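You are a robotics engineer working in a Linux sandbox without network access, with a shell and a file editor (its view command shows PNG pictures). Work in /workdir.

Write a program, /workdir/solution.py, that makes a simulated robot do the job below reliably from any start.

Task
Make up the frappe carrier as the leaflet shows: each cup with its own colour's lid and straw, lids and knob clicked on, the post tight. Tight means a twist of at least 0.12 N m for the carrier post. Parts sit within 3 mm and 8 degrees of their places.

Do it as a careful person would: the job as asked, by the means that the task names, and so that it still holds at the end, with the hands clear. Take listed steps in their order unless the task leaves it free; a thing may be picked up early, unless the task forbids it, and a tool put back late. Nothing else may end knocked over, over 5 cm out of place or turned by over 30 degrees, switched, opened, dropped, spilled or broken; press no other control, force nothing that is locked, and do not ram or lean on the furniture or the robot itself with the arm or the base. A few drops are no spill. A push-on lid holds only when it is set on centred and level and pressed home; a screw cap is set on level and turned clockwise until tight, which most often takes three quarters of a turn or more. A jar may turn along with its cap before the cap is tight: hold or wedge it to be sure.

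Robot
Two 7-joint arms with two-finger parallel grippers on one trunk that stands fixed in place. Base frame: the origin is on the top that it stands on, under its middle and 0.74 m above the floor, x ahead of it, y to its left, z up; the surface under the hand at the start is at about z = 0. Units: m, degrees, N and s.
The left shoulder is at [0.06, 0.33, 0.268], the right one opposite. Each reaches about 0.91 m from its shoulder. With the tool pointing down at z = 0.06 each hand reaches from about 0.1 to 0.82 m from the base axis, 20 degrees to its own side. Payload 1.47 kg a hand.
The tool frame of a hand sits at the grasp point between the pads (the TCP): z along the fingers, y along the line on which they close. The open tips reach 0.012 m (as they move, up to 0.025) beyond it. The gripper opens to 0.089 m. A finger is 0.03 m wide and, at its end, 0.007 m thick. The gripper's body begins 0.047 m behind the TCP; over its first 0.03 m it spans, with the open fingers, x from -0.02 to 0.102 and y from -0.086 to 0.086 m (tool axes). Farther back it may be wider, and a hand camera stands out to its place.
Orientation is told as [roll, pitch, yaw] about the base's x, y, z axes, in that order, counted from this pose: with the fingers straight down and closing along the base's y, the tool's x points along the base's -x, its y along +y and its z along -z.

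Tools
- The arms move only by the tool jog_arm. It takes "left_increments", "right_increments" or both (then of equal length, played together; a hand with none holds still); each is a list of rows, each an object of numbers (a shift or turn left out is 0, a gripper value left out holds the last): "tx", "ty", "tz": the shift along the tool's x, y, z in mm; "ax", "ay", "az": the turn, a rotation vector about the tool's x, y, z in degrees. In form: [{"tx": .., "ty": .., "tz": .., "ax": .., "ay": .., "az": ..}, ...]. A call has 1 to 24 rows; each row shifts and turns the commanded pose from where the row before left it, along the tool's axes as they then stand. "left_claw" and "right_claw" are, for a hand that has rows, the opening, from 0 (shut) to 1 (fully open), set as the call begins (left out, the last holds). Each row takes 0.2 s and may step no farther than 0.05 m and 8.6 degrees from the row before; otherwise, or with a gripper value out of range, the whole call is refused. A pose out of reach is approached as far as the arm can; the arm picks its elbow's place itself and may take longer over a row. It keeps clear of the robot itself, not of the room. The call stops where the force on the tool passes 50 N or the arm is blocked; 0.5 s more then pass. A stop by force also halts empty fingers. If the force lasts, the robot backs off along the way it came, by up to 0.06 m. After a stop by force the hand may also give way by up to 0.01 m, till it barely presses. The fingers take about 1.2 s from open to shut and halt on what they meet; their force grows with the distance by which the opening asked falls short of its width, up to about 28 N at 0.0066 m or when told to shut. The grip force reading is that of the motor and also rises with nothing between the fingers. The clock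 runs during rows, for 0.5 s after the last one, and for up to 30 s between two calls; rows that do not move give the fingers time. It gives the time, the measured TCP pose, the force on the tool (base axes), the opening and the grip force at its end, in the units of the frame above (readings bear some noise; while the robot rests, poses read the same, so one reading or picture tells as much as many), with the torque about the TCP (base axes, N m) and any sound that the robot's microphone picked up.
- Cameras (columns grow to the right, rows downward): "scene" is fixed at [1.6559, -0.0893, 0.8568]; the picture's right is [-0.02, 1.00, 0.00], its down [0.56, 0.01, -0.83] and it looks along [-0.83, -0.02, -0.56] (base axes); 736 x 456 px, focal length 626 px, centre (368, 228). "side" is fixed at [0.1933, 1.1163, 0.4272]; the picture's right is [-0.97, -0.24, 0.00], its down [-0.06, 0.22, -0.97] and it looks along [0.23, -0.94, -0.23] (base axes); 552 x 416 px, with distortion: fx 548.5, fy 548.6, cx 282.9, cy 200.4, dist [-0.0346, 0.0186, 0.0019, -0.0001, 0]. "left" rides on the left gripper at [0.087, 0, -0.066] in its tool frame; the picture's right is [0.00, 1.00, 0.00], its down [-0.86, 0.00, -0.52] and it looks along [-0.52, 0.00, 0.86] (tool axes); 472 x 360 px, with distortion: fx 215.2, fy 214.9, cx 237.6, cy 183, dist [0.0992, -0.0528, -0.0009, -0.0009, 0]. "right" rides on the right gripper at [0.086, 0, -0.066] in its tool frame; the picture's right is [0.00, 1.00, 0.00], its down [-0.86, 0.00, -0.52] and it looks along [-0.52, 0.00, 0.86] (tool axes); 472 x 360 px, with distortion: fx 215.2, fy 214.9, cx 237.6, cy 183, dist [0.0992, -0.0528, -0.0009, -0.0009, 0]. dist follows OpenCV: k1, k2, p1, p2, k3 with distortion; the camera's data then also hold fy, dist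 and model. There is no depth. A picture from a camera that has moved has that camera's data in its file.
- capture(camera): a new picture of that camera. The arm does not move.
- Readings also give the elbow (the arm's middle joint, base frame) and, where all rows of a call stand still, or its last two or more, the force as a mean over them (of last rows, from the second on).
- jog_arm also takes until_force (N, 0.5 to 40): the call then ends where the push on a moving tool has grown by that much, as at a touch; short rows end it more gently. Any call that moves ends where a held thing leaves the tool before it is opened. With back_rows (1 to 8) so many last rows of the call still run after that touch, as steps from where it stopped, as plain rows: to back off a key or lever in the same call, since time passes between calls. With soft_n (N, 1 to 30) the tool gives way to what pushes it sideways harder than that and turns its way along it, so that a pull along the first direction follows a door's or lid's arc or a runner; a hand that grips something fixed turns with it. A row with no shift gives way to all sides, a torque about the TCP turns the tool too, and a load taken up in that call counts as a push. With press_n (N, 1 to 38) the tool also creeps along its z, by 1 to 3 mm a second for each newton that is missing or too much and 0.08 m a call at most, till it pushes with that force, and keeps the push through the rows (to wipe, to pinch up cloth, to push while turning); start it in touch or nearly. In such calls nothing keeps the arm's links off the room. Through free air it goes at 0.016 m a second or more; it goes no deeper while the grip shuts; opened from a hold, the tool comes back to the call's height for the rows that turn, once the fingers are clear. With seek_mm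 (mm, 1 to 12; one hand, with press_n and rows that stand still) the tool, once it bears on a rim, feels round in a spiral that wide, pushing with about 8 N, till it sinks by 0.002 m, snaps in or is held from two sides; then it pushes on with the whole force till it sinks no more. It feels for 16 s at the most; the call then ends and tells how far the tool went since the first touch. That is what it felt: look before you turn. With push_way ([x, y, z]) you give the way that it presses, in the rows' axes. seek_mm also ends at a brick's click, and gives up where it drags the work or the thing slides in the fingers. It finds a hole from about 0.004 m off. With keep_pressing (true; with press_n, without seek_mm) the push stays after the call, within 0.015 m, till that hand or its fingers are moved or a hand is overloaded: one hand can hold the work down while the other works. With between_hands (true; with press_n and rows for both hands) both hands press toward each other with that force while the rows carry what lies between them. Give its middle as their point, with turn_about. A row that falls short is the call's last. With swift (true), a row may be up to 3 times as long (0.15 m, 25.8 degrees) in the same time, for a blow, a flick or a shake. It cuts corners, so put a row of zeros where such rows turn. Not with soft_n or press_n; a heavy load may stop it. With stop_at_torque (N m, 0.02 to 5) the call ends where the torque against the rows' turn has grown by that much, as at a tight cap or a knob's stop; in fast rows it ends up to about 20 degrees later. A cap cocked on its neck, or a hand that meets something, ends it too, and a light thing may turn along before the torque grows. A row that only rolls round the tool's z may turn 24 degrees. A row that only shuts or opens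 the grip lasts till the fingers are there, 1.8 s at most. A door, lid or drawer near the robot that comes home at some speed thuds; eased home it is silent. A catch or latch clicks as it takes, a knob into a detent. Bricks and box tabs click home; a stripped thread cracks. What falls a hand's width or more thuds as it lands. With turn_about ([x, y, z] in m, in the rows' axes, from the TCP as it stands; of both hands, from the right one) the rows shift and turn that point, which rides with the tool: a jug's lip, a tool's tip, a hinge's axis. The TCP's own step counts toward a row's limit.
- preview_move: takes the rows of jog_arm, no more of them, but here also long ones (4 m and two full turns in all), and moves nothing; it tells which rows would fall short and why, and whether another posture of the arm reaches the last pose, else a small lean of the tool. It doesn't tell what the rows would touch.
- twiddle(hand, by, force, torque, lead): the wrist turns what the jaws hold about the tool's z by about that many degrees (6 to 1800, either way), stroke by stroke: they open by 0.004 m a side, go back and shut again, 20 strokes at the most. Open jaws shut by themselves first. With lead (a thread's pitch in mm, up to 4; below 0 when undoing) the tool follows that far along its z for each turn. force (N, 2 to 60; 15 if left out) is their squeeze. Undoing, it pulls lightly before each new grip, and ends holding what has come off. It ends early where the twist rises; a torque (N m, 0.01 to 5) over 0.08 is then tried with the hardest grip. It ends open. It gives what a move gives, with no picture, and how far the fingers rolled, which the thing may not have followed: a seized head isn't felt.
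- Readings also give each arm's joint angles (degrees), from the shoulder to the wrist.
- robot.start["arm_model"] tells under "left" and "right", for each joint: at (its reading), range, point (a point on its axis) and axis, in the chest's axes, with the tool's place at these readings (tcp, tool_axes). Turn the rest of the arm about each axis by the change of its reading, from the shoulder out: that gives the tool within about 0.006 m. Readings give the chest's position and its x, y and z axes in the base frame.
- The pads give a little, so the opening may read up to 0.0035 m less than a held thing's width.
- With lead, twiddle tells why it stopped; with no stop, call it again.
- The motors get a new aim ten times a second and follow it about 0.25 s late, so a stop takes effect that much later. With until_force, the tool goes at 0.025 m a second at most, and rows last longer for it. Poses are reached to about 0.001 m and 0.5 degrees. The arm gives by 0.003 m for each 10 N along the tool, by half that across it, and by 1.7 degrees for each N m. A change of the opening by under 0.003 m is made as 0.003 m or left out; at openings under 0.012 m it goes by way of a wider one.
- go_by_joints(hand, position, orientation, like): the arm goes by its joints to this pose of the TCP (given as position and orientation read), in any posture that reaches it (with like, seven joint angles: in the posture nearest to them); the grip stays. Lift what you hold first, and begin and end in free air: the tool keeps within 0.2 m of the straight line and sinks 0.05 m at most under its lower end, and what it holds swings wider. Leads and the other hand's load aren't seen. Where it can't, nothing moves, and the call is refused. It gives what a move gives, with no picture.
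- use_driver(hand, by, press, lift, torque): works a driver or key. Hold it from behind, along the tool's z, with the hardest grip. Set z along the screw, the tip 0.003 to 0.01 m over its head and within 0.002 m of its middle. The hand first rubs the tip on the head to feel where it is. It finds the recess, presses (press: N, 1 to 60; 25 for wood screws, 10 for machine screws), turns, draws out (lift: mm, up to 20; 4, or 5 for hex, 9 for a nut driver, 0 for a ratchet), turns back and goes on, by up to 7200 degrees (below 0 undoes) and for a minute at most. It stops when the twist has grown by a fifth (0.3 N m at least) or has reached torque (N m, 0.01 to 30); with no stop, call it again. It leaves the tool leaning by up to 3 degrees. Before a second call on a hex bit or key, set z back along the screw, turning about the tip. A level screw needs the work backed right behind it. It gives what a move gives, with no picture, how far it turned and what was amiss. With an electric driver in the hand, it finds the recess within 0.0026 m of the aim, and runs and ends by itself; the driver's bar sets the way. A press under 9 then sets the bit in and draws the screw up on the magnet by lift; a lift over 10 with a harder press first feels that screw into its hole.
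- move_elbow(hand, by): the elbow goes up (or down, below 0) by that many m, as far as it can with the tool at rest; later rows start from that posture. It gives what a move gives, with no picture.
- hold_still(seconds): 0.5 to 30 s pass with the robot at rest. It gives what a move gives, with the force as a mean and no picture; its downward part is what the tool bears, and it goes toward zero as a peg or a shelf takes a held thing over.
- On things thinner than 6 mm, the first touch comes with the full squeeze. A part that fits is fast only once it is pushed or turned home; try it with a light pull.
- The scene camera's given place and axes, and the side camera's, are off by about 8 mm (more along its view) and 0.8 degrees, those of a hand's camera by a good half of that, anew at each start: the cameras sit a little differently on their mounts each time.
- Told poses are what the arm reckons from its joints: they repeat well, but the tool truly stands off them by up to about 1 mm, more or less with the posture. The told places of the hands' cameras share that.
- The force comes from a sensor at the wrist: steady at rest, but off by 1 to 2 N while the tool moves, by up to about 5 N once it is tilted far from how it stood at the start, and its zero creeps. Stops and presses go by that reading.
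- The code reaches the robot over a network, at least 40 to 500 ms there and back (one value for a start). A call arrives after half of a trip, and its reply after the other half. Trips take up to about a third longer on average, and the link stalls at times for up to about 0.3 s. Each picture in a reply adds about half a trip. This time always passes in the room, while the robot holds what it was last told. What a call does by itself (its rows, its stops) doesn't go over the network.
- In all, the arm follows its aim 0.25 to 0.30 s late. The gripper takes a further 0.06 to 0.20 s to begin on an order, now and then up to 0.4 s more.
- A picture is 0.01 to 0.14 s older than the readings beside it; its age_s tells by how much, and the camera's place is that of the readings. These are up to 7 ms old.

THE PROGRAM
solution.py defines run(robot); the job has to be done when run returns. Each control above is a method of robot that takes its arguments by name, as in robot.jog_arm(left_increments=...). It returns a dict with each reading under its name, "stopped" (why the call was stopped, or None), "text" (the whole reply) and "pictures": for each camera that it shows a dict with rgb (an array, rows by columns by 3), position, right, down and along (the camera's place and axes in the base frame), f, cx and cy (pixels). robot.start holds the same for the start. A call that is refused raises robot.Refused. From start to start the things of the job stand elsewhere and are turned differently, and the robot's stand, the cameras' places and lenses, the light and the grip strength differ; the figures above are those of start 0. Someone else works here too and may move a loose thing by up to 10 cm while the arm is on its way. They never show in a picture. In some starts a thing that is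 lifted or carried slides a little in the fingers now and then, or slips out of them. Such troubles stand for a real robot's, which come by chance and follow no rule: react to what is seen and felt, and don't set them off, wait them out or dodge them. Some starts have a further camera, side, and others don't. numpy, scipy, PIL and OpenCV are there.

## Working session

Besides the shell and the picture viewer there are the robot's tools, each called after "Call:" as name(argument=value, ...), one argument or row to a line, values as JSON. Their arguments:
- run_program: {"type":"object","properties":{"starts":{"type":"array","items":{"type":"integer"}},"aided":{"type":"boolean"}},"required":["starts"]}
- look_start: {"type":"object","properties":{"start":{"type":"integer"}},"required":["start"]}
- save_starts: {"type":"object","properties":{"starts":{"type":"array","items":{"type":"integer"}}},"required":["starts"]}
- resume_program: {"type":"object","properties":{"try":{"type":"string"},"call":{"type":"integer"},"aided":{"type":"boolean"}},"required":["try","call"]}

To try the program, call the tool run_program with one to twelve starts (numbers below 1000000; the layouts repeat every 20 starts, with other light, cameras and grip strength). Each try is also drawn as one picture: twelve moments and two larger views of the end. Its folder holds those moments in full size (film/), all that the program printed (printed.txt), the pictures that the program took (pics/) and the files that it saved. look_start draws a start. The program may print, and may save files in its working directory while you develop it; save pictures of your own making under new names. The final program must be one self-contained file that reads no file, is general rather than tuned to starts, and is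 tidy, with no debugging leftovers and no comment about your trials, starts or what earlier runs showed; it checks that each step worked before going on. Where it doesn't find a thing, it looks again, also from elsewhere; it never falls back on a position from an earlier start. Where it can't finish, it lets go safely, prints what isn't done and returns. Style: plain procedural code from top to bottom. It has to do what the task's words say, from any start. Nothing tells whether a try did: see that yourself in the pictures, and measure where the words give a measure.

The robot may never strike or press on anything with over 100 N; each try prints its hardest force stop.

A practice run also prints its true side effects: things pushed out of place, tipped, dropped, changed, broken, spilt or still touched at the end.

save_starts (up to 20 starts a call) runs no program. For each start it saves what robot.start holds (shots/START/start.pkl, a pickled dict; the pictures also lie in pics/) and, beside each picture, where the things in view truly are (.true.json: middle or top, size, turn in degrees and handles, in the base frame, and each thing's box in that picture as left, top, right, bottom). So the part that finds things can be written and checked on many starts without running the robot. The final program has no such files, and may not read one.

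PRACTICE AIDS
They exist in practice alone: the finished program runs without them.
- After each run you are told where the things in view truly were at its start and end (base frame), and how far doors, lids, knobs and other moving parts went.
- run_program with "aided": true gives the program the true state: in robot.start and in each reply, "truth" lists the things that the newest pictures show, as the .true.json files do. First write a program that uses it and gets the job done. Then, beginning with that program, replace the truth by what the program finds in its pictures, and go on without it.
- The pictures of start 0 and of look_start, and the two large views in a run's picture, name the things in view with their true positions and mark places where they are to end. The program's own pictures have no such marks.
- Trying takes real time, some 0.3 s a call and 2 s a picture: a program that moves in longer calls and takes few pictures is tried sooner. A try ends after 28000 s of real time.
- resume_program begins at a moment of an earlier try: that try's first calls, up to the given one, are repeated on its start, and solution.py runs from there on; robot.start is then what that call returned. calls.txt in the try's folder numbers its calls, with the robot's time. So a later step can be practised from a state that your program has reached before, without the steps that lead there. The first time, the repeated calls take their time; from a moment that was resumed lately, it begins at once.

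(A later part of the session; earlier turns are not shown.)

```bash
cd /workdir; cat src/a_kit.py
```

```text
"""Makes up the frappe carrier: post, knob, milk pots, tins, cups, lids and straws, in the leaflet's order.

Every part is a known solid of revolution. It is found by matching its outline and colour in the
hand camera's pictures, and it is looked at again before it is gripped, before it is put in, and after.
Lengths are in metres and in the base frame unless a comment says otherwise.
"""
import functools
import itertools

import cv2
import numpy as np
from scipy.spatial.transform import Rotation

UP = np.array([0.0, 0.0, 1.0])
COLOURS = ('red', 'yellow', 'green', 'blue')

# Ranges of hue, saturation and brightness; the mat counts as neutral and of brightness 1.
PAINTS = {
    'red': ((-6, 10), (0.4, 1.1), (0.15, 4)),
    'yellow': ((43, 58), (0.5, 1.1), (0.15, 4)),
    'green': ((85, 150), (0.2, 1.1), (0.15, 4)),
    'blue': ((205, 245), (0.22, 1.1), (0.15, 4)),
    'pink': ((-36, -6), (0.2, 0.42), (0.55, 1.75)),
    'brown': ((11, 25), (0.17, 0.6), (0.2, 0.9)),
    'wood': ((27, 37), (0.28, 0.58), (0.6, 2)),
    'white': ((-90, 330), (-1, 0.18), (1.1, 4)),
    'ink': ((-90, 330), (0.28, 1.1), (0.1, 4)),
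    'dark': ((-90, 330), (-1, 1.1), (-1, 0.35)),
    'grey': ((-90, 330), (-1, 0.28), (0.5, 4)),
}

# The parts in the leaflet's order, with the corners of each one's profile: radius, height, how plain that ring is
# when it is no silhouette, and the paint of the face that begins there ('own' is the part's colour).
PROFILES = {
    'post': [(0, 0, 0, 'own'), (0.01, 0, 0.5, 'own'), (0.01, 0.15, 1, 'grey'), (0.004, 0.15, 0.3, None),
             (0.004, 0.162, 0.3, None), (0, 0.162, 0, None)],
    'knob': [(0, 0, 0, 'dark'), (0.004, 0, 4, 'own'), (0.0105, 0, 0.5, 'own'), (0.0105, 0.014, 0, None), (0.018, 0.018, 0.2, 'own'),
             (0.018, 0.028, 0.2, None), (0.013, 0.033, 0.5, 'own'), (0, 0.033, 0, None)],
    'pot': [(0, 0, 0, 'own'), (0.014, 0, 0.5, 'own'), (0.0163, 0.027, 0, None), (0.0173, 0.028, 1, None),
            (0.0151, 0.028, 0.5, 'white'), (0, 0.028, 0, None)],
    'tin': [(0, 0, 0, 'own'), (0.0185, 0, 0.5, 'own'), (0.0185, 0.057, 0, None), (0.0194, 0.057, 1, 'steel'),
            (0.019, 0.068, 0.7, 'steel'), (0, 0.068, 0, None)],
    'cup': [(0, 0, 0, 'own'), (0.023, 0, 0.5, 'own'), (0.0273, 0.1, 0, None), (0.0253, 0.1, 1, 'own'),
            (0, 0.1, 0, None)],
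    'lid': [(0, 0, 0, 'own'), (0.03, 0, 0.3, None), (0.03, 0.009, 0.3, 'own'), (0.0125, 0.009, 0.3, 'own'),
            (0.0125, 0.023, 0.4, None), (0.0064, 0.023, 1, None), (0, 0.023, 0, None)],
    'straw': [(0, 0, 0, None), (0.0036, 0, 0.5, 'own'), (0.0036, 0.15, 0.3, None), (0.0028, 0.15, 0.6, None),
              (0, 0.15, 0, None)],
}
SHAPES = {kind: np.array([row[:2] for row in rows], float) for kind, rows in PROFILES.items()}

# The carrier's own x points to its blue and green end, its y to the red and blue side.
CUP_WELLS = {'red': (-0.046, 0.044), 'yellow': (-0.046, -0.044), 'green': (0.046, -0.044), 'blue': (0.046, 0.044)}
TIN_WELLS = {'brown': (-0.112, 0.0), 'pink': (0.112, 0.0)}
POT_WELLS = [(-0.112, -0.056), (-0.112, 0.056), (0.112, -0.056), (0.112, 0.056)]
WELLS = [(xy, radius) for group, radius in ((CUP_WELLS.values(), 0.0253), (TIN_WELLS.values(), 0.02), (POT_WELLS, 0.0157))
         for xy in group]
WELL_FLOOR = 0.016
FLOOR = 0.002  # Thickness of the floor of a cup, and of the rack.
LID_OVERLAP = 0.0065
# Half length, half width and the height of the top of the flat things.
SLABS = {'mat': (0.44, 0.16, 0.008), 'carrier': (0.14, 0.0825, 0.0275), 'rack': (0.073, 0.012, 0.04)}
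# The leaflet: half width, length up its slope, the slope's angle and the height of its foot.
LEAFLET = (0.21, 0.297, np.radians(60), 0.01)

# Where a part may be gripped: the height on its axis, its width there, and how deep that point lies between the pads.
# The first two grips serve to put it in its place, the others only to turn it over or to get it out of a tight spot.
GRIPS = {
    'post': [(0.128, 0.02, 0.016), (0.128, 0.02, 0.007), (0.08, 0.02, 0.007), (0.03, 0.02, 0.007)],
    'knob': [(0.023, 0.036, 0.010), (0.023, 0.036, 0.006), (0.005, 0.021, 0.005)],
    'pot': [(0.0265, 0.035, 0.009), (0.0265, 0.035, 0.006), (0.005, 0.03, 0.006), (0.019, 0.035, 0.004)],
    'tin': [(0.061, 0.039, 0.014), (0.061, 0.039, 0.008), (0.032, 0.037, 0.008), (0.008, 0.037, 0.008)],
    'cup': [(0.092, 0.055, 0.012), (0.078, 0.054, 0.012), (0.05, 0.052, 0.01), (0.01, 0.048, 0.01)],
    'lid': [(0.018, 0.025, 0.007), (0.019, 0.025, 0.005), (0.0045, 0.06, 0.003)],
    'straw': [(0.138, 0.008, 0.008), (0.138, 0.008, 0.003), *[(height, 0.008, 0.003) for height in (0.11, 0.075, 0.04, 0.012)]],
}
# How far the tool may lean from a part's axis while it puts the part in its place (degrees).
LEANS = {'post': 62, 'knob': 12, 'pot': 47, 'tin': 47, 'cup': 47, 'lid': 12, 'straw': 92}
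# How a part may be left on the way, the most useful first: its tilt as it is let go and once it has settled, and how far it sinks.
RELEASES = {
    'post': [(0, 0, 0), (90, 90, 0)],
    'knob': [(0, 0, 0), (68, 68, 0), (90, 68, 0), (180, 180, 0)],
    'pot': [(0, 0, 0), (83, 83, 0), (22, 0, 0), (105, 83, 0), (180, 180, 0)],
    'tin': [(0, 0, 0), (89, 89, 0), (180, 180, 0)],
    'cup': [(0, 0, 0), (87.5, 87.5, 0), (180, 180, 0)],
    'lid': [(0, 0, 0), (40, 0, 0), (58, 0, 0.046), (180, 180, 0)],
    'straw': [(90, 90, 0)],
}
FASTENED = ('post', 'knob', 'lid')
# How far off a part may be and still go into its seat, and how wide the chamfer round the seat is.
SEATS = {'post': (0.001, 0.001), 'knob': (0.0005, 0.002), 'pot': (0.0013, 0.002), 'tin': (0.0013, 0.002),
         'cup': (0.0018, 0.002), 'lid': (0.0013, 0), 'straw': (0.0019, 0)}
# The least score of a part in its place that leaves no doubt.
PLAIN = {'post': 0.55, 'knob': 0.55, 'pot': 0.7, 'tin': 0.55, 'cup': 0.65, 'lid': 0.55, 'straw': 0.4}
# The hand behind the fingers, as boxes in tool axes: palm, body, plug, camera, its stalk, wrist.
HAND = [[(-0.02, -0.052, -0.077), (0.02, 0.052, -0.047)], [(-0.0375, -0.052, -0.15), (0.0375, 0.052, -0.077)],
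        [(-0.057, -0.035, -0.118), (-0.0375, 0.035, -0.076)], [(0.07, -0.024, -0.1), (0.113, 0.024, -0.053)],
        [(0.0375, -0.015, -0.155), (0.09, 0.015, -0.085)], [(-0.042, -0.042, -0.22), (0.042, 0.042, -0.15)]]
# The robot's own mast, its foot and its padding: x, y, radius, top.
STAND = [(0.0, 0.0, 0.025, 0.9), (0.0, 0.0, 0.06, 0.1), (-0.055, 0.13, 0.075, 0.04), (-0.07, 0.12, 0.06, 0.075)]
MAKESHIFT = 6  # Holds that cost this much or more are makeshift ones.
FULL_GAP = 0.089
OTHER = {'left': 'right', 'right': 'left'}
TROUBLES = (RuntimeError, ValueError)

# What is known so far. A thing is a dict: p is the middle of its foot and a its axis
# (for a flat thing, its own x); p is None while it is not known where it is.
things = {}
state = {}
random = np.random.default_rng(0)


# ---------------------------------------------------------------- geometry

def unit(v):
    return v / np.maximum(np.linalg.norm(v, axis=-1, keepdims=True), 1e-9)


def turned(vector):
    """The rotation matrices of rotation vectors."""
    vector = np.asarray(vector, float)
    return Rotation.from_rotvec(vector.reshape(-1, 3)).as_matrix().reshape(vector.shape[:-1] + (3, 3))


def level(angle):
    """Level unit vectors with these headings."""
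    angle = np.asarray(angle, float)
    return np.stack([np.cos(angle), np.sin(angle), 0 * angle], -1)


def frame(flat):
    return np.stack([flat['a'], np.cross(UP, flat['a']), UP], 1)


def on_carrier(x, y, z):
    return things['carrier']['p'] + frame(things['carrier']) @ [x, y, z]


def size(thing):
    """Greatest radius and height of a part."""
    return SHAPES[thing['kind']].max(0)


def middle(thing):
    return thing['p'] + thing['a'] * size(thing)[1] / 2


def tilt(axis):
    return np.degrees(np.arccos(np.clip(axis[..., 2], -1, 1)))


def parts():
    """The parts whose place is known."""
    return [t for t in things.values() if t['kind'] in SHAPES and t['p'] is not None]


def inside(name, xy):
    """How far points lie inside the outline of a flat thing."""
    slab = things[name]
    local = np.abs((xy[..., :2] - slab['p'][:2]) @ frame(slab)[:2, :2])
    return np.minimum(SLABS[name][0] - local[..., 0], SLABS[name][1] - local[..., 1])


def rings(shape, axis, count=12):
    """Points round the corners of a profile, from the part's foot; each ring begins at its lowest point."""
    low = unit(np.cross(axis, np.cross(axis, UP + [1e-6, 0, 0])))
    angle = np.arange(count)[:, None] * 2 * np.pi / count
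    spokes = np.cos(angle) * low[..., None, :] + np.sin(angle) * np.cross(axis, low)[..., None, :]
    return shape[:, 0, None, None] * spokes[..., None, :, :] + shape[:, 1, None, None] * axis[..., None, None, :]


@functools.lru_cache(None)
def piece_rims(kind, step):
    """Radius and height of both rims of each of the short pieces that make up a part."""
    shape, rims = SHAPES[kind][1:-1], []
    for low, high in zip(shape, shape[1:]):
        cuts = np.linspace(low, high, int(np.ceil((high[1] - low[1]) / step)) + 1)
        rims += [rim for pair in zip(cuts, cuts[1:]) for rim in pair]
    return np.array(rims)


def slices(thing):
    """A part as a stack of short pieces, each given by 24 points on its two rims."""
    return thing['p'] + rings(piece_rims(thing['kind'], 0.02), thing['a']).reshape(-1, 24, 3)


def slab_corners(name):
    signs = np.array([[1, 1, 1], [1, -1, 1], [-1, -1, 1], [-1, 1, 1]])
    return things[name]['p'] + (signs * SLABS[name]) @ frame(things[name]).T


def on_leaflet(across, up):
    """Points of the leaflet's face in its own frame."""
    across, up = np.broadcast_arrays(across, up)
    return np.stack([across, up * np.cos(LEAFLET[2]), LEAFLET[3] + up * np.sin(LEAFLET[2])], -1)


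def finger_reach(gap):
    """How far the finger tips reach beyond the TCP at this opening."""
    return np.sqrt(0.055 ** 2 - (gap / 2 - 0.009) ** 2) - 0.03


def finger_boxes(gap):
    """Both fingers as boxes in tool axes: tips, middles, knuckles."""
    end, y = finger_reach(gap), gap / 2
    boxes = [[(-0.015, y, end - 0.018), (0.015, y + 0.008, end)],
             [(-0.015, y, end - 0.042), (0.015, y + 0.017, end - 0.018)],
             [(-0.015, y, -0.077), (0.015, y + 0.042, end - 0.042)]]
    return np.array([np.array(box) * [1, side, 1] for box in boxes for side in (1, -1)])


def fill(image, pixels, value):
    hull = cv2.convexHull(np.clip(np.round(pixels), -8000, 8000).astype(np.int32))
    cv2.fillConvexPoly(image, hull, float(value))


def cells(points):
    """Where points lie on a height map, whose cells are 2 mm wide."""
    return (points[..., :2] + np.float32([0.3, 1.0])) / np.float32(0.002)


def height_at(heights, points):
    """What a height map holds under rows of points."""
    return cv2.remap(heights, np.ascontiguousarray(cells(points), np.float32), None, cv2.INTER_NEAREST)


def disc(x, y, radius, height):
    return [x, y, height] + radius * level(np.arange(16) * np.pi / 8)


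def height_map(skip, columns=(), leaflet_margin=0.0):
    """The height of all known things but one, and of some columns (x, y, radius, top)."""
    base = [slab_corners(name) for name in ('mat', 'carrier') if things[name]['p'] is not None]
    base += [disc(*on_carrier(*well, 0)[:2], radius, WELL_FLOOR) for well, radius in WELLS if things['carrier']['p'] is not None]
    pieces = [piece for other in parts() if other is not skip and not other['held'] for piece in slices(other)]
    pieces += [disc(*column) for column in columns] + ([slab_corners('rack')] if things['rack']['p'] is not None else [])
    leaflet = things['leaflet']
    for up in np.linspace(0, LEAFLET[1], 40) if leaflet['p'] is not None else []:
        strip = on_leaflet(np.array([-1, 1, 1, -1]) * LEAFLET[0], [up, up, LEAFLET[1] + 0.01, LEAFLET[1] + 0.01])
        strip[:, 2] = strip[0, 2] + leaflet_margin
        pieces.append(leaflet['p'] + strip @ frame(leaflet).T)
    layers = np.zeros((2, 900, 750), np.float32)
    for layer, group in zip(layers, (base, sorted(pieces, key=lambda piece: piece[:, 2].max()))):
        for piece in group:
            fill(layer, cells(piece), piece[:, 2].max())
    return layers.max(0)


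def relief(thing, slim=1):
    """The height of what a thing could rest on, drawn slimmer by so many cells so that it may also lean against it."""
    return cv2.erode(height_map(thing, leaflet_margin=-0.008), np.ones((2 * slim + 1,) * 2, np.uint8))


def rest(thing, xy, axes, floor):
    """The foot points of a thing that rests on a height map with these axes and its middle over these points."""
    if thing['kind'] not in SHAPES:
        return np.column_stack([xy, np.zeros(len(xy))])
    foot = xy - axes[:, :2] * size(thing)[1] / 2
    rims = rings(np.unique(piece_rims(thing['kind'], 0.011), axis=0), axes, 4).reshape(len(xy), -1, 3)
    height = (height_at(floor, foot[:, None] + rims[..., :2]) - rims[..., 2]).max(1)
    racked = (thing['kind'] == 'straw') & (axes[:, 2] > 0.98)
    return np.column_stack([foot, np.where(racked, SLABS['mat'][2] + FLOOR, height)])


def would_tip(thing, xy, axes, floor):
    """In which of these resting poses a part would sink by leaning more or less."""
    half, steeper = size(thing)[1] / 2, unit(np.cross(axes, np.cross(UP, axes)))
    now, *others = [rest(thing, xy, a, floor)[:, 2] + half * a[:, 2] for a in (unit(axes + k * steeper) for k in (0, 0.2, -0.2))]
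    return (np.minimum(*others) < now - 0.012 * np.hypot(size(thing)[0], half)) & (tilt(axes) > 10)
```

```bash
cd /workdir; cat src/d_look.py
```

```text
# ---------------------------------------------------------------- looking

FLAT_PLAY = (0.02, 0.02, 1e-5, 1e-5, 1e-5, 0.1)


def look(name=None):
    name = name or state['hand']
    picture = state['robot'].capture(camera=name)['pictures'][name]
    view = make_view(name, picture, tool_pose() if name == state['hand'] else None, reading('finger_gap'))
    state['count'] = view['number'] = state['count'] + 1
    if load():
        view['load'] = slices(load())
    elif name == state['hand']:
        state['views'] = state['views'][-13:] + [view]
    return view


def views_of(thing):
    """The pictures taken since the thing last moved."""
    return [view for view in state['views'] if view['number'] > thing['moved']]


def camera_seat():
    """The place of the hand's camera and the way that it looks, in tool axes."""
    start, hand = state['robot'].start, state['hand']
    turn = Rotation.from_euler('xyz', start[hand + '_orientation'], degrees=True).as_matrix() * [-1, 1, -1]
    return np.subtract(start['pictures'][hand]['position'], start[hand + '_position']) @ turn, start['pictures'][hand]['along'] @ turn


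def sight_line(point):
    """The direction from the hand's camera to a point."""
    place, turn = tool_pose()
    return unit(point - place - turn @ camera_seat()[0])


def look_at(point, distance, earlier=(), lowest=0.0, tries=3):
    """Takes a picture of a point, from as different a side as it can from those of the earlier pictures."""
    untwist()
    (eye, along), maps = camera_seat(), obstacles()
    leans = np.radians([-30, -15, 0, 15, 0, 15])
    feet = eye + along * distance * np.array([1, 1, 1, 1, 1.3, 1.3])[:, None]
    places, turns = tool_poses(point, UP, feet, -np.column_stack([np.sin(leans), 0 * leans, np.cos(leans)]))
    places[:, 2] = np.maximum(places[:, 2], lowest)
    costs = pose_costs(places - 0.02 * UP, turns, FULL_GAP, {margin: maps[max(margin, 20)] for margin in maps})
    sights = places + turns @ eye - point
    costs += 0.5 * np.linalg.norm(places - reading('position'), axis=1) + 3 * np.linalg.norm(sights, axis=1) + 2 * (unit(sights)[:, 2] < 0.7)
    costs += 0.7 * (headroom(maps[2], point + sights[:, None] * np.linspace(0.06 / distance, 1, 40)[:, None]) < 0)
    for view in earlier:
        costs += 2 * np.exp(-np.sum((unit(sights) - unit(view['eye'] - point)) ** 2, 1) / 0.25)
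    if not np.isfinite(costs.min()):
        raise RuntimeError('there is no place to look from')
    try:
        travel(places[np.argmin(costs)], turns[np.argmin(costs)], FULL_GAP)
    except RuntimeError:
        if not tries:
            raise
        return look_at(point, distance, earlier, lowest, tries - 1)
    return look()


def look_from_sides(point, distance, count=3, lowest=0.0):
    """Up to so many pictures of a point, each from another side."""
    views = []
    try:
        while len(views) < count:
            views.append(look_at(point, distance, views, lowest))
    except RuntimeError as trouble:
        print(f'Only {len(views)} of {count} pictures were taken: {trouble}')
    return views


def table_spots(step, margin):
    """Spots on the mat, between it and the robot, and within a margin round that."""
    spots = spots_round(things['mat']['p'], 0.8, step)
    spots = spots[(on_top(spots) > -margin) | (inside('mat', spots) > -0.13) & (on_top(spots) > -2 * margin)]
    for x, y, radius, _ in STAND + [(*shoulder(hand)[:2], 0.06, 0) for hand in OTHER]:
        spots = spots[np.linalg.norm(spots - [x, y], axis=1) > radius + 0.015]
    return spots


def adopt(thing, found, views):
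    """Takes over a pose that a search gave, and sharpens it."""
    thing['score'], thing['p'], thing['a'] = found
    fit(thing, views, (0.004, 0.004, 0.001) + (0.1 if tilt(thing['a']) > 1 else 1e-4,) * 3, pivot=middle(thing))
    straws = [things[colour + ' straw'] for colour in COLOURS]
    if thing['kind'] == 'straw' and all(s['p'] is not None and tilt(s['a']) < 10 and not s['placed'] for s in straws):
        feet = np.array([straw['p'] for straw in straws]) * [1, 1, 0]
        if np.abs(feet - feet.mean(0)).max() < 0.07:
            things['rack'].update(p=feet.mean(0), a=np.linalg.svd(feet - feet.mean(0))[2][0])


def find_carrier():
    """Finds the carrier from afar, then from close by, and with it how the cameras sit."""
    carrier = things['carrier']
    for attempt in range(4):
        scene = look('scene')
        score, p, a = search(carrier, [scene], np.tile(spots_round(np.array([0.45, 0.0]), 0.5, 0.01), (12, 1)))
        far = p if score > 0.4 else np.array([0.45, 0.25 * (attempt - 1.5), 0])
        views = [look_at(far, 0.4, lowest=0.36)]
        score, p, a = search(carrier, views, np.tile(spots_round(far, 0.08 if score > 0.4 else 0.35, 0.008), (30, 1)))
        if score > 0.55:
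            carrier['p'], carrier['a'] = p, a
            state['mount']['scene'][:3] = np.clip((p - far) @ scene['axes'], -0.04, 0.04)
            return scene, views
    raise RuntimeError('the carrier is nowhere to be seen')


def find_flat(name, views, spots, axes):
    thing = things[name]
    tries = [search(thing, views, spots, axes=axes())]
    while max(found[0] for found in tries) < 0.45 and len(tries) < 4:
        tries.append(search(thing, views, spots, axes=axes()))
    thing['score'], thing['p'], thing['a'] = max(tries, key=lambda found: found[0])
    fit(thing, views, FLAT_PLAY, (6, 4, 3, 2))


def calibrate(views):
    """Finds how the hand's camera sits on its mount, from four pictures of the carrier."""
    carrier = things['carrier']
    while len(views) < 4:
        views.append(look_at(carrier['p'], 0.3, views, lowest=0.23))
    fit(carrier, views, FLAT_PLAY, (10, 8, 6, 4, 3, 2, 2, 1.5), mount=True)
    if match(carrier, views)[0] < 0.6:
        raise RuntimeError('the pictures of the carrier do not agree')
    balance(views)


def survey():
    """Finds the carrier, the mat and the leaflet, and then the parts."""
    scene, views = find_carrier()
    carrier, mat = things['carrier'], things['mat']
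    fit(carrier, [scene], (1e-5,) * 6, (6, 4, 3, 2), mount=True)
    find_flat('mat', [scene] + views, spots_round(carrier['p'], 0.1, 0.003), lambda: carrier['a'])
    balance([scene])
    spots = np.tile(spots_round(carrier['p'], 0.6, 0.015), (8, 1))
    away = np.arctan2(*(spots - carrier['p'][:2]).T[::-1])
    find_flat('leaflet', [scene] + views, spots, lambda: level(away - np.pi / 2 + random.uniform(-1.1, 1.1, len(spots))))
    calibrate(views)
    look_round()
    for flat, centre in ((mat, carrier['p']), (things['leaflet'], things['leaflet']['p'])):
        find_flat(flat['name'], [scene] + state['views'], spots_round(centre, 0.1, 0.004), lambda: flat['a'])
        fit(flat, state['views'], FLAT_PLAY, (8, 6, 4, 3, 2))
    balance(state['views'])
    find_parts()


def find_parts():
    """Finds all the parts in the pictures taken so far, and gives each milk pot its well."""
    loose = [thing for thing in things.values() if thing['kind'] in SHAPES]
    spots = table_spots(0.004, 0.04)
    for thing in loose:
        found = search(thing, state['views'], spots[inside('mat', spots) > -0.03])
        if found[0] > 0.38:
            adopt(thing, found, state['views'])
    for thing in loose:
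        if thing['p'] is None or match(thing, state['views'])[0] < 0.6:
            found = find(thing, state['views'], spots)
            if found[0] > 0.38:
                adopt(thing, found, state['views'])
    if things['post']['p'] is not None:  # The pin that it stands on stays there.
        state['fixtures'].append((*things['post']['p'][:2], 0.006, 0.022))
    pots = [thing for thing in parts() if thing['kind'] == 'pot']
    wells = min(itertools.permutations(POT_WELLS), key=lambda wells: sum(
        np.linalg.norm(pot['p'] - on_carrier(*well, 0)) for pot, well in zip(pots, wells)))
    for pot, well in zip(pots + [thing for thing in loose if thing['kind'] == 'pot' and thing['p'] is None], wells):
        pot['well'] = well


def look_round(count=3):
    """Takes pictures of both ends of the mat."""
    mat = things['mat']
    for end in sorted((mat['p'] + 0.28 * mat['a'], mat['p'] - 0.28 * mat['a']), key=lambda end: end[1]):
        look_from_sides(end, 0.34, count, 0.23)


def turn_right_way(thing, views, last):
    """A post or straw that lies looks much the same from both ends; in doubt, it fell away from where its foot was."""
    shifts = np.arange(-0.014, 0.0145, 0.001)[:, None] * thing['a']
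    feet = thing['p'] + np.vstack([shifts, shifts + (0.075 + size(thing)[1] / 2) * thing['a']])
    axes = np.repeat([thing['a'], -thing['a']], len(shifts), 0)
    scores = rate(thing, feet, axes, views, [cover(view, thing) for view in views], 300)[0]
    nearer = np.repeat([1, -1], len(shifts)) * np.sign((middle(thing) - last)[:2] @ thing['a'][:2])
    best = np.argmax(scores + nearer * (0.1 if thing['kind'] == 'straw' else 0.004))
    thing['p'], thing['a'] = feet[best], axes[best]


def doubtful(thing, least):
    """Whether a part needs a closer look: it matches poorly, leans or stands on an edge, and hasn't had one yet."""
    rim = thing['p'] + 0.4 * size(thing)[0] * level(np.arange(8) * np.pi / 4)
    uneven = np.ptp(height_at(relief(thing), rim[None])) > 0
    return thing['studied'] <= thing['moved'] and (thing['score'] < least or tilt(thing['a']) > 1 or uneven)


def study(thing):
    """Measures a part from close by and from three sides; tells whether it is there."""
    views = look_from_sides(middle(thing), 0.2)
    if not views:
        return False
    found = find(thing, views, spots_round(middle(thing), 0.03, 0.003), 1)
    adopt(thing, (0, thing['p'], thing['a']), views)
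    thing['score'] = match(thing, views)[0]
    if found[0] > thing['score'] - 0.04:
        adopt(thing, found, views)
    if thing['kind'] in ('post', 'straw') and tilt(thing['a']) > 45:
        turn_right_way(thing, views, thing.get('last', thing['p']))
    thing['studied'] = state['count']
    return thing['score'] > 0.45


def seek(thing):
    """Looks for a part that isn't where it was: first round its last place, then over the whole table."""
    near, thing['moved'], spots = thing['p'] is not None, state['count'], table_spots(0.004, 0.1)
    if near:
        thing['last'] = thing['p']
    for attempt in range(0 if near else 2, 4):
        thing['p'] = None
        if attempt == 0:
            look_from_sides(np.r_[thing['last'][:2], 0.03], 0.3, lowest=0.2)
        if attempt == 2:
            for point in (things['mat']['p'], (things['mat']['p'] + shoulder() * [1, 1, 0]) / 2):
                look_from_sides(point, 0.4, 1, 0.25)
            look_round(2)
        where = spots[np.linalg.norm(spots - thing['last'][:2], axis=1) < 0.2] if attempt < 2 else spots
        if not len(where) or not views_of(thing):
            continue
        review(views_of(thing))
        found = find(thing, views_of(thing), where, 1)
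        if found[0] > (0.45, 0.38, 0.38, 0.3)[attempt]:
            adopt(thing, found, views_of(thing))
            if study(thing):
                return
            spots = spots[np.linalg.norm(spots - middle(thing)[:2], axis=1) > 0.025]
    thing['p'] = None
    raise RuntimeError(f"the {thing['name']} is nowhere to be seen")


def has_moved(thing, views, radius, least):
    """Searches round a part, and follows it if it plainly lies otherwise than was thought."""
    score = match(thing, views)[0]
    found = find(thing, views, spots_round(middle(thing), radius, 0.003), len(views) > 1)
    otherwise = np.linalg.norm(found[1] - thing['p']) > 0.012 or found[2] @ thing['a'] < 0.98
    if otherwise and found[0] > max(least, score + 0.1):
        thing['moved'], thing['placed'] = views[0]['number'] - 1, False
        adopt(thing, found, views)
        return True
    return False


def review(views, target=None):
    """Follows other parts that these pictures show to have moved; one picture serves only for loose, standing ones."""
    several = len(views) > 1
    if several:
        measure_carrier(views)
    for thing in parts():
        near = any(np.linalg.norm(middle(thing) - view['eye']) < 0.45 for view in views)
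        if near and thing is not target and (not thing['placed'] or several and thing['kind'] not in FASTENED):
            score, sight = match(thing, views)
            if sight > 0.7 and score < 0.22:
                if not has_moved(thing, views, 0.13, 0.58) and several and sight > 1.5 and score < 0.12:
                    thing.update(score=0, moved=state['count'], placed=False)
            elif sight > 1.2 and score < 0.75 * PLAIN[thing['kind']] and thing['placed']:
                has_moved(thing, views, 0.015, 0.5)


def locate(thing):
    """Measures a loose part from the hand's pose above it; tells whether the hand is still in place to take it."""
    view, (p, a) = look(), (thing['p'], thing['a'])
    review([view], thing)
    fit(thing, [view], (0.004, 0.004, 1e-4, 1e-4, 1e-4, 1e-4), (6, 4, 2))
    thing['score'] = match(thing, [view])[0]
    if thing['score'] > 0.4 and np.linalg.norm(thing['p'] - p) < 0.008:
        fit(thing, [view], (0.003, 0.003, 3e-4) + (0.01 if tilt(a) > 1 else 1e-4,) * 3, pivot=middle(thing))
        return not doubtful(thing, 0.62)
    thing['p'], thing['a'] = p, a
    found = search(thing, [view], spots_round(middle(thing), 0.13, 0.003))
    if found[0] > 0.55 and np.linalg.norm(found[1] - p) > 0.006:
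        thing['moved'] = view['number'] - 1
        adopt(thing, found, [view])
    elif thing['faint'] and thing['studied'] > thing['moved']:
        return True
    else:  # It may just show badly from here.
        thing['faint'] = study(thing) and np.linalg.norm(thing['p'] - p) < 0.005
        if thing['score'] <= 0.45:
            seek(thing)
    return False


def ends_at(straw, view, hidden, feet, axes):
    """From 0 to 1, how plainly the straw's colour reaches just as far as these feet."""
    sight = unit(view['eye'] - feet)
    across = np.cross(np.cross(axes, sight), axes)
    step = 0.0028 * axes / np.maximum(np.linalg.norm(across, axis=1, keepdims=True), 0.2)
    pixels = project(view, (feet + size(straw)[0] * unit(across))[:, None] + step[:, None] * np.array([[1], [2], [-1], [-2]]))
    own = has_paint(view, pixels, straw['colour'])
    return np.where(sample(hidden, pixels, 9).max(1) > feet[:, 2], 0.5, own[:, :2].mean(1) * (1 - own[:, 2:].mean(1)))


def measure_grip(thing, view, lifted=True):
    """Measures how the part sits between the fingers, allowing for a slide or a swivel; tells how well that fits."""
    place, turn = view['tool']
    pivot, hidden = place + turn[:, 2] * (finger_reach(thing['width']) - 0.008), cover(view, thing)
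    across = unit(np.cross(turn[:, 1], UP))
    slides = np.array([0.003 * across, 0.008 * np.cross(turn[:, 1], across)])
    hangs = lifted and abs((middle(thing) - pivot) @ across) < 0.012  # Then its weight makes it slide rather than swivel.
    unlikely = (0.06, 0.03 if lifted else 0.06, 0.08 if hangs else 0.05)
    play = 0.2 if thing['kind'] != 'straw' else 0.05 if lifted else 0.002  # A straw's swivel shows only at its foot.
    slips = np.outer(np.maximum(0, np.arange(-6, 4.2 * lifted, 0.1)), [0, 1, 0])
    for spread, count in ((1, 3000), (0.35, 900), (0.12, 450)):
        noise = random.normal(size=(count, 3)) * spread * random.choice([0, 0.5, 1, 1.4], (count, 3))
        slips = np.vstack([slips, np.resize(slips, (count, 3)) + noise])
        swivel = turned(play * slips[:, 2:] * turn[:, 1])
        feet, axes = pivot + swivel @ (thing['p'] - pivot) + slips[:, :2] @ slides, swivel @ thing['a']
        scores, sight = rate(thing, feet, axes, [view], [hidden], 120)
        if thing['kind'] == 'straw':
            scores *= 0.6 + 0.4 * ends_at(thing, view, hidden, feet, axes)
        best = np.argsort(np.abs(slips) ** 0.7 @ unlikely - scores * sight / (sight + 0.05))[:6]
        slips = slips[best]
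    thing['p'], thing['a'] = feet[best[0]], axes[best[0]]
    fit(thing, [view], (0.001, 0.0005, 0.001, 0.01, play / 10, 0.01), axes=turn, pivot=pivot)
    thing['held'], view['load'] = ((thing['p'] - place) @ turn, thing['a'] @ turn), slices(thing)
    return match(thing, [view])[0]


def measure_carrier(views):
    """Brings the carrier's pose up to date, and with it that of the parts on it; False if the pictures deny it."""
    carrier = things['carrier']
    placed = [(thing, (thing['p'] - carrier['p']) @ frame(carrier)) for thing in parts() if thing['placed']]

    def take_along():
        for thing, local in placed:
            thing['p'] = on_carrier(*local)

    before = carrier['p'], carrier['a']
    fit(carrier, views, (0.002, 0.002, 1e-5, 1e-5, 1e-5, 0.01), (4, 2, 1.5))
    take_along()
    score, sight = match(carrier, views)
    if score < 0.45 and sight > 0.1:
        spots = np.tile(spots_round(before[0], 0.12, 0.004), (4, 1))
        found = search(carrier, views, spots, axes=unit(before[1] + random.normal(size=(len(spots), 3)) * [0.2, 0.2, 0]))
        carrier['p'], carrier['a'] = found[1:] if found[0] > max(0.45, score + 0.1) else before
        take_along()
        fit(carrier, views, (0.002, 0.002, 1e-5, 1e-5, 1e-5, 0.01))
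        take_along()
    return sight < 0.1 or match(carrier, views)[0] > 0.35
```

```bash
cd /workdir; sed -n 1,270p src/e_job.py
```

```text
# ---------------------------------------------------------------- taking and putting

def seat_of(thing):
    """The part that this one is set on; None if that is the carrier."""
    below = {'knob': 'post', 'lid': thing['colour'] + ' cup', 'straw': thing['colour'] + ' lid'}
    return things[below[thing['kind']]] if thing['kind'] in below else None


def goal(thing):
    """Where the part's foot belongs, and how far above that it begins to go in."""
    kind, below = thing['kind'], seat_of(thing)
    if kind == 'post':
        return on_carrier(0, 0, SLABS['carrier'][2]), 0.011
    if kind == 'knob':
        return below['p'] + 0.15 * below['a'], 0.012
    if kind == 'lid':
        return below['p'] + (size(below)[1] - LID_OVERLAP) * below['a'], LID_OVERLAP
    if kind == 'straw':
        top = below['p'] + size(below)[1] * below['a']
        return np.r_[top[:2], WELL_FLOOR + FLOOR], top[2] - WELL_FLOOR - FLOOR
    well = thing['well'] if kind == 'pot' else {**CUP_WELLS, **TIN_WELLS}[thing['colour']]
    return on_carrier(*well, WELL_FLOOR), SLABS['carrier'][2] - WELL_FLOOR


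def proper_holds(kind):
    """Holds square across a part: its foot and axis in tool axes, its width, a cost, and whether it can go in so."""
    leans = [sign * lean for lean in (0, 10, 20, 30, 45, 60, 75, 90, 110, 120, 135, 150, 165, 180) for sign in (1, -1)][1:-1]
    for (rank, (height, width, depth)), lean in itertools.product(enumerate(GRIPS[kind]), leans):
        axis = -np.array([np.sin(np.radians(lean)), 0, np.cos(np.radians(lean))])
        fitting = rank < 2 and abs(lean) <= LEANS[kind]
        for aside in (0, 0.008, -0.008) if rank < 2 or abs(lean) > 90 else (0,):
            cost = abs(lean) / 100 * fitting + 0.25 * rank + 0.3 * (aside != 0) + 3 * (kind == 'post' and (lean, aside) != (0, 0))
            yield [aside, 0, finger_reach(width) - depth] - height * axis, axis, width, cost, fitting


def makeshift_holds(kind):
    """The same for shallow holds, holds askew and holds from end to end, which only get a part out of a tight spot."""
    slants = [(skew, lean) for skew in (0, 20, -20) for lean in range(0, 360, 20)]
    slants += [(skew, lean) for skew in (70, -70) for lean in range(0, 360, 90)] + [(90, 0), (-90, 0)]
    for (skew, lean), aside, depth in itertools.product(np.radians(slants), (0, 0.008, -0.008), (0.006, 0.002)):
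        axis = np.array([np.cos(skew) * np.sin(lean), np.sin(skew), np.cos(skew) * np.cos(lean)])
        foot = [aside, 0, -depth] - axis * SHAPES[kind][-1, 1] / 2
        points = (foot + rings(piece_rims(kind, 0.004), axis, 24)).reshape(-1, 3)
        sides = np.percentile(points[(np.abs(points[:, 0]) < 0.015) & (points[:, 2] < 0.001), 1], [0, 100])
        width = np.ceil(np.ptp(sides) / 0.002) * 0.002
        if width < FULL_GAP - 0.007:
            yield foot + [0, -sides.mean(), finger_reach(width)], axis, width, MAKESHIFT + abs(np.sin(2 * skew)) + 30 * abs(aside) - 200 * (depth - 0.006), False


@functools.lru_cache(None)
def holds(kind):
    """All holds that leave room for the part in the hand: foot, axis, width, opening, cost and whether it can go in so."""
    ways, (radii, heights) = [], SHAPES[kind][1:-1].T
    for foot, axis, width, cost, fitting in itertools.chain(proper_holds(kind), makeshift_holds(kind)):
        points = np.vstack(hand_points(round(width, 3))) - foot
        along = points @ axis
        room = np.linalg.norm(points - along[:, None] * axis, axis=1) - np.interp(along - 0.001 * (cost < MAKESHIFT), heights, radii, -1, -1)
        if room.min() > -0.0015:
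            ways += [(foot, axis, width, min(width + 0.014, FULL_GAP), cost, fitting), (foot, axis, width, width + 0.007, cost + 1, fitting)]
    return [np.array(column) for column in zip(*ways)]


def hold_costs(thing, p, a, maps, wanted=True):
    """For each way to hold the part at this pose: the cost of the best tool pose, and that pose."""
    feet, axes, _, gaps, _, _ = holds(thing['kind'])
    places, turns = tool_poses(p, a, feet, axes)
    costs = np.full(len(places), np.inf)
    for gap in np.unique(gaps[np.broadcast_to(wanted, len(gaps))]):
        chosen = np.repeat(wanted & (gaps == gap), 24)
        costs[chosen] = pose_costs(places[chosen], turns[chosen], gap, maps)
    best = np.arange(len(feet)) * 24 + costs.reshape(-1, 24).argmin(1)
    return costs[best], places[best], turns[best]


def free_spots(thing, maps):
    """A few level, open spots within easy reach where the part can be set down, the best first."""
    spots = table_spots(0.02, 0)
    near, far = (spots[:, None] + radius * level(np.arange(12) * np.pi / 6)[:, :2] for radius in (0.05, 0.09))
    floor = height_map(thing)
    costs = np.linalg.norm(spots - thing['p'][:2], axis=1) + 4 * np.clip(0.12 - on_top(spots), 0, 1)
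    costs += 0.4 * (height_at(maps[48], near).max(1) > 0.009) + 0.4 * np.mean(height_at(maps[48], far) > 0.009, 1)
    costs += 0.3 * (np.ptp(height_at(floor, far), axis=1) > 0) * (size(thing)[1] > 0.09)
    for hand in {state['hand'], 'right'}:
        costs += 4 * np.clip(np.abs(np.linalg.norm(spots - shoulder(hand)[:2], axis=1) - 0.47) - 0.12, 0, 1)
    costs[(height_at(maps[48], spots[None])[0] > 0.009) | (np.ptp(height_at(floor, near), axis=1) > 0)] = np.inf
    chosen = []
    while np.isfinite(costs.min()) and len(chosen) < 3:
        chosen.append(spots[np.argmin(costs)])
        costs[np.linalg.norm(spots - chosen[-1], axis=1) < 0.09] = np.inf
    return chosen


def leaning(degrees, headings):
    return np.cos(np.radians(degrees)) * UP + np.sin(np.radians(degrees)) * level(headings)


def resting_poses(thing, maps):
    """How the part can be left at the free spots: its foot and axis as it is let go, and the tilt that it settles at."""
    spots, floor, stops = free_spots(thing, maps), relief(thing), []
    for (lean, settled, sink), spot in itertools.product(RELEASES[thing['kind']], spots):
        toward_arm = np.arctan2(*(shoulder()[:2] - spot)[::-1])
        axes = leaning(lean, toward_arm + np.radians([0, 60, -60, 120, -120, 180] if lean % 180 else [0]))
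        flat = np.full_like(floor, height_at(floor, spot[None, None])[0, 0])
        feet, hemmed_in = (rest(thing, np.tile(spot, (len(axes), 1)), axes, heights) for heights in (flat, maps[20]))
        stops += [(feet[i] + sink * UP, axes[i], settled) for i in np.flatnonzero(hemmed_in[:, 2] < feet[:, 2] + 0.001)]
    return stops


def plan(thing):
    """How to take a part: the tool's pose, the part's width, the opening, and where to leave it if it can't go straight in.

    Only the right hand puts a part in, and only the one that is due; else it is just moved. None if there is no way.
    """
    maps, final = obstacles(thing), state['hand'] == 'right' and thing is state['due']
    _, _, widths, gaps, own, fitting = holds(thing['kind'])
    for wanted in (fitting & (gaps > widths + 0.01), own < MAKESHIFT):
        onward = own + (hold_costs(thing, goal(thing)[0], UP, maps, fitting & wanted)[0] if final else np.inf)
        here, places, turns = hold_costs(thing, thing['p'], thing['a'], maps, wanted)
        if np.isfinite((here + onward).min()):
            break
    if np.isinf(here.min()):
        here, places, turns = hold_costs(thing, thing['p'], thing['a'], {**maps, 8: maps[4]})
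    stops, known, remaining = [None] * len(own), {}, {}
    indirect = np.isfinite(here.min()) and np.isinf((here + onward).min())
    for n, stop in 3 * list(enumerate(resting_poses(thing, maps))) if indirect else []:  # Each round allows for one more stop.
        if n not in known:
            known[n] = hold_costs(thing, *stop[:2], maps, (own < MAKESHIFT) | np.isfinite(here))[0]
        rest_of_way = remaining.get(stop[2], np.inf)
        if abs(tilt(stop[1]) - stop[2]) < 1:
            rest_of_way = (known[n] + onward).min() if final else 0
            remaining[stop[2]] = min(remaining.get(stop[2], np.inf), rest_of_way)
        for i in np.flatnonzero(own + known[n] + rest_of_way < onward):
            onward[i], stops[i] = own[i] + known[n][i] + rest_of_way, stop
        if np.isfinite((here + onward).min()):
            break
    best = np.argmin(here + onward)
    return (places[best], turns[best], widths[best], gaps[best], stops[best]) if np.isfinite((here + onward)[best]) else None


def plan_with(hand, thing):
    working, state['hand'] = state['hand'], hand
    way = plan(thing)
    state['hand'] = working
    return way


def change_to(hand):
    """Parks the working hand and brings in the other one."""
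    if hand != state['hand']:
        go_ready()
        park()
        state['hand'] = hand
        go_by_joints(*ready_pose())
    if not state['mount'][hand].any():
        calibrate([])


def in_the_way(thing):
    """A loose part that can be moved and that keeps the right hand from this one or from its place; None if there is none."""
    def distance(other):
        return min(np.linalg.norm((middle(other) - point)[:2]) for point in (middle(thing), goal(thing)[0]))

    loose = [other for other in parts() if other is not thing and other is not seat_of(thing) and not other['placed']]
    for other in sorted((other for other in loose if other['kind'] != 'straw' or tilt(other['a']) > 10), key=distance)[:3]:
        p, other['p'] = other['p'], None
        helps = plan_with('right', thing)
        other['p'] = p
        if helps and plan_with('right', other):
            return other
    return None


def choose_hand(thing):
    """Changes over to a hand that can take the part, the right one if it can, and returns its plan; None if neither can."""
    for hand in ('right', 'left'):
        way = plan_with(hand, thing)
        if way:
            change_to(hand)
            return way
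    return None


def hover(thing):
    """Brings the open hand over a part that it has in sight; returns where to grip it, and where to set it down first."""
    for _ in range(6):
        if thing['p'] is None or doubtful(thing, 0.5) and not study(thing):
            seek(thing)
        way = choose_hand(thing)
        if not way:
            other = thing is state['due'] and in_the_way(thing)
            if not other:
                seek(thing)
                raise RuntimeError(f"there is no way to take the {thing['name']}")
            set_down(other, take(other))
            continue
        place, turn, thing['width'], thing['gap'], stop = way
        untwist()
        travel(place + sidestep(turn) + 0.06 * UP, turn, thing['gap'])
        before = thing['p'], thing['a']
        if locate(thing):
            twist = turned(np.cross(before[1], thing['a']))
            return thing['p'] + twist @ (place - before[0]), twist @ turn, stop
    raise RuntimeError(f"the {thing['name']} can't be made out")


def grip(thing, place, turn):
    """Comes down on a part and shuts the fingers; tells what went wrong, if anything did."""
    follow([(place + sidestep(turn) + 0.055 * UP, turn)])
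    follow([(place + share * (sidestep(turn) + 0.025 * UP), turn) for share in (1, 0.48)], step=0.005, until_force=5)
    if reading('position')[2] < place[2] + 0.016:
        follow([(place, turn)], step=0.003, until_force=5)
    if reading('position')[2] > place[2] + 0.003:
        return f"the fingers met something on their way to the {thing['name']}"
    set_gap(0)
    if not 0.5 * thing['width'] < reading('finger_gap') + 0.001 < thing['width'] + 0.005:
        return f"the fingers did not close on the {thing['name']}"
    planned, now = (np.array([thing['p'] - p, thing['a']]) @ axes for p, axes in ((place, turn), tool_pose()))
    foot, axis = np.where([0, 1, 0], planned, now)  # The fingers centre it.
    thing['held'] = foot, unit(axis)
    if measure_grip(thing, look(), lifted=False) < 0.3:
        thing['held'] = None
        return f"what the fingers held doesn't look like the {thing['name']}"
    return None


def take(thing):
    """Grips a part and lifts it off; returns where it has to be set down first, if anywhere."""
    place, turn, stop = hover(thing)
    thing.update(moved=state['count'], placed=False, faint=False)
    trouble = grip(thing, place, turn)
    if trouble:
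        thing.update(score=0, moved=state['count'])
        state['barred'].append((state['hand'], place, turn, 0.7))
        let_go(thing)
        raise RuntimeError(trouble)
    if thing['kind'] in ('post', 'straw') and tilt(thing['a']) < 20:
        expect(rise(0.04, step=0.008))
    return stop


def aim(thing, p, a):
    """The tool's pose, nearest to its present one, that puts the held part's foot at p and its axis along a."""
    turn = tool_pose()[1]
    axis = np.cross(turn @ thing['held'][1], a)
    turn = turned(unit(axis) * np.arcsin(min(1, np.linalg.norm(axis)))) @ turn
    return p - turn @ thing['held'][0], turn


def carry(thing, p, a, height):
    """Takes the held part to this height over a pose, with the hand turned so that it can come down; False if it can't."""
    places, turns = tool_poses(p, a, *(np.array([value]) for value in thing['held']))
    costs = pose_costs(places + 0.003 * UP, turns, thing['gap'], obstacles())
    costs += 0.05 * (1 - turns[:, :, 0] @ tool_pose()[1][:, 0])
    if np.isfinite(costs.min()):
        place, turn = places[np.argmin(costs)] + height * UP, turns[np.argmin(costs)]
        if np.linalg.norm(place - reading('position')) > 0.012 or np.trace(turn.T @ tool_pose()[1]) < 2.99:
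            travel(place + 0.025 * UP, turn)
        if follow([(place, turn)], step=0.005, until_force=5):  # It hangs lower than was thought.
            expect(rise(0.012, step=0.004))
    return np.isfinite(costs.min())


def let_go(thing):
    """Opens the fingers and takes the hand up from the part."""
    load()
    thing['held'], thing['moved'] = None, state['count']
    set_gap(thing['gap'])
    place, turn = tool_pose()
```

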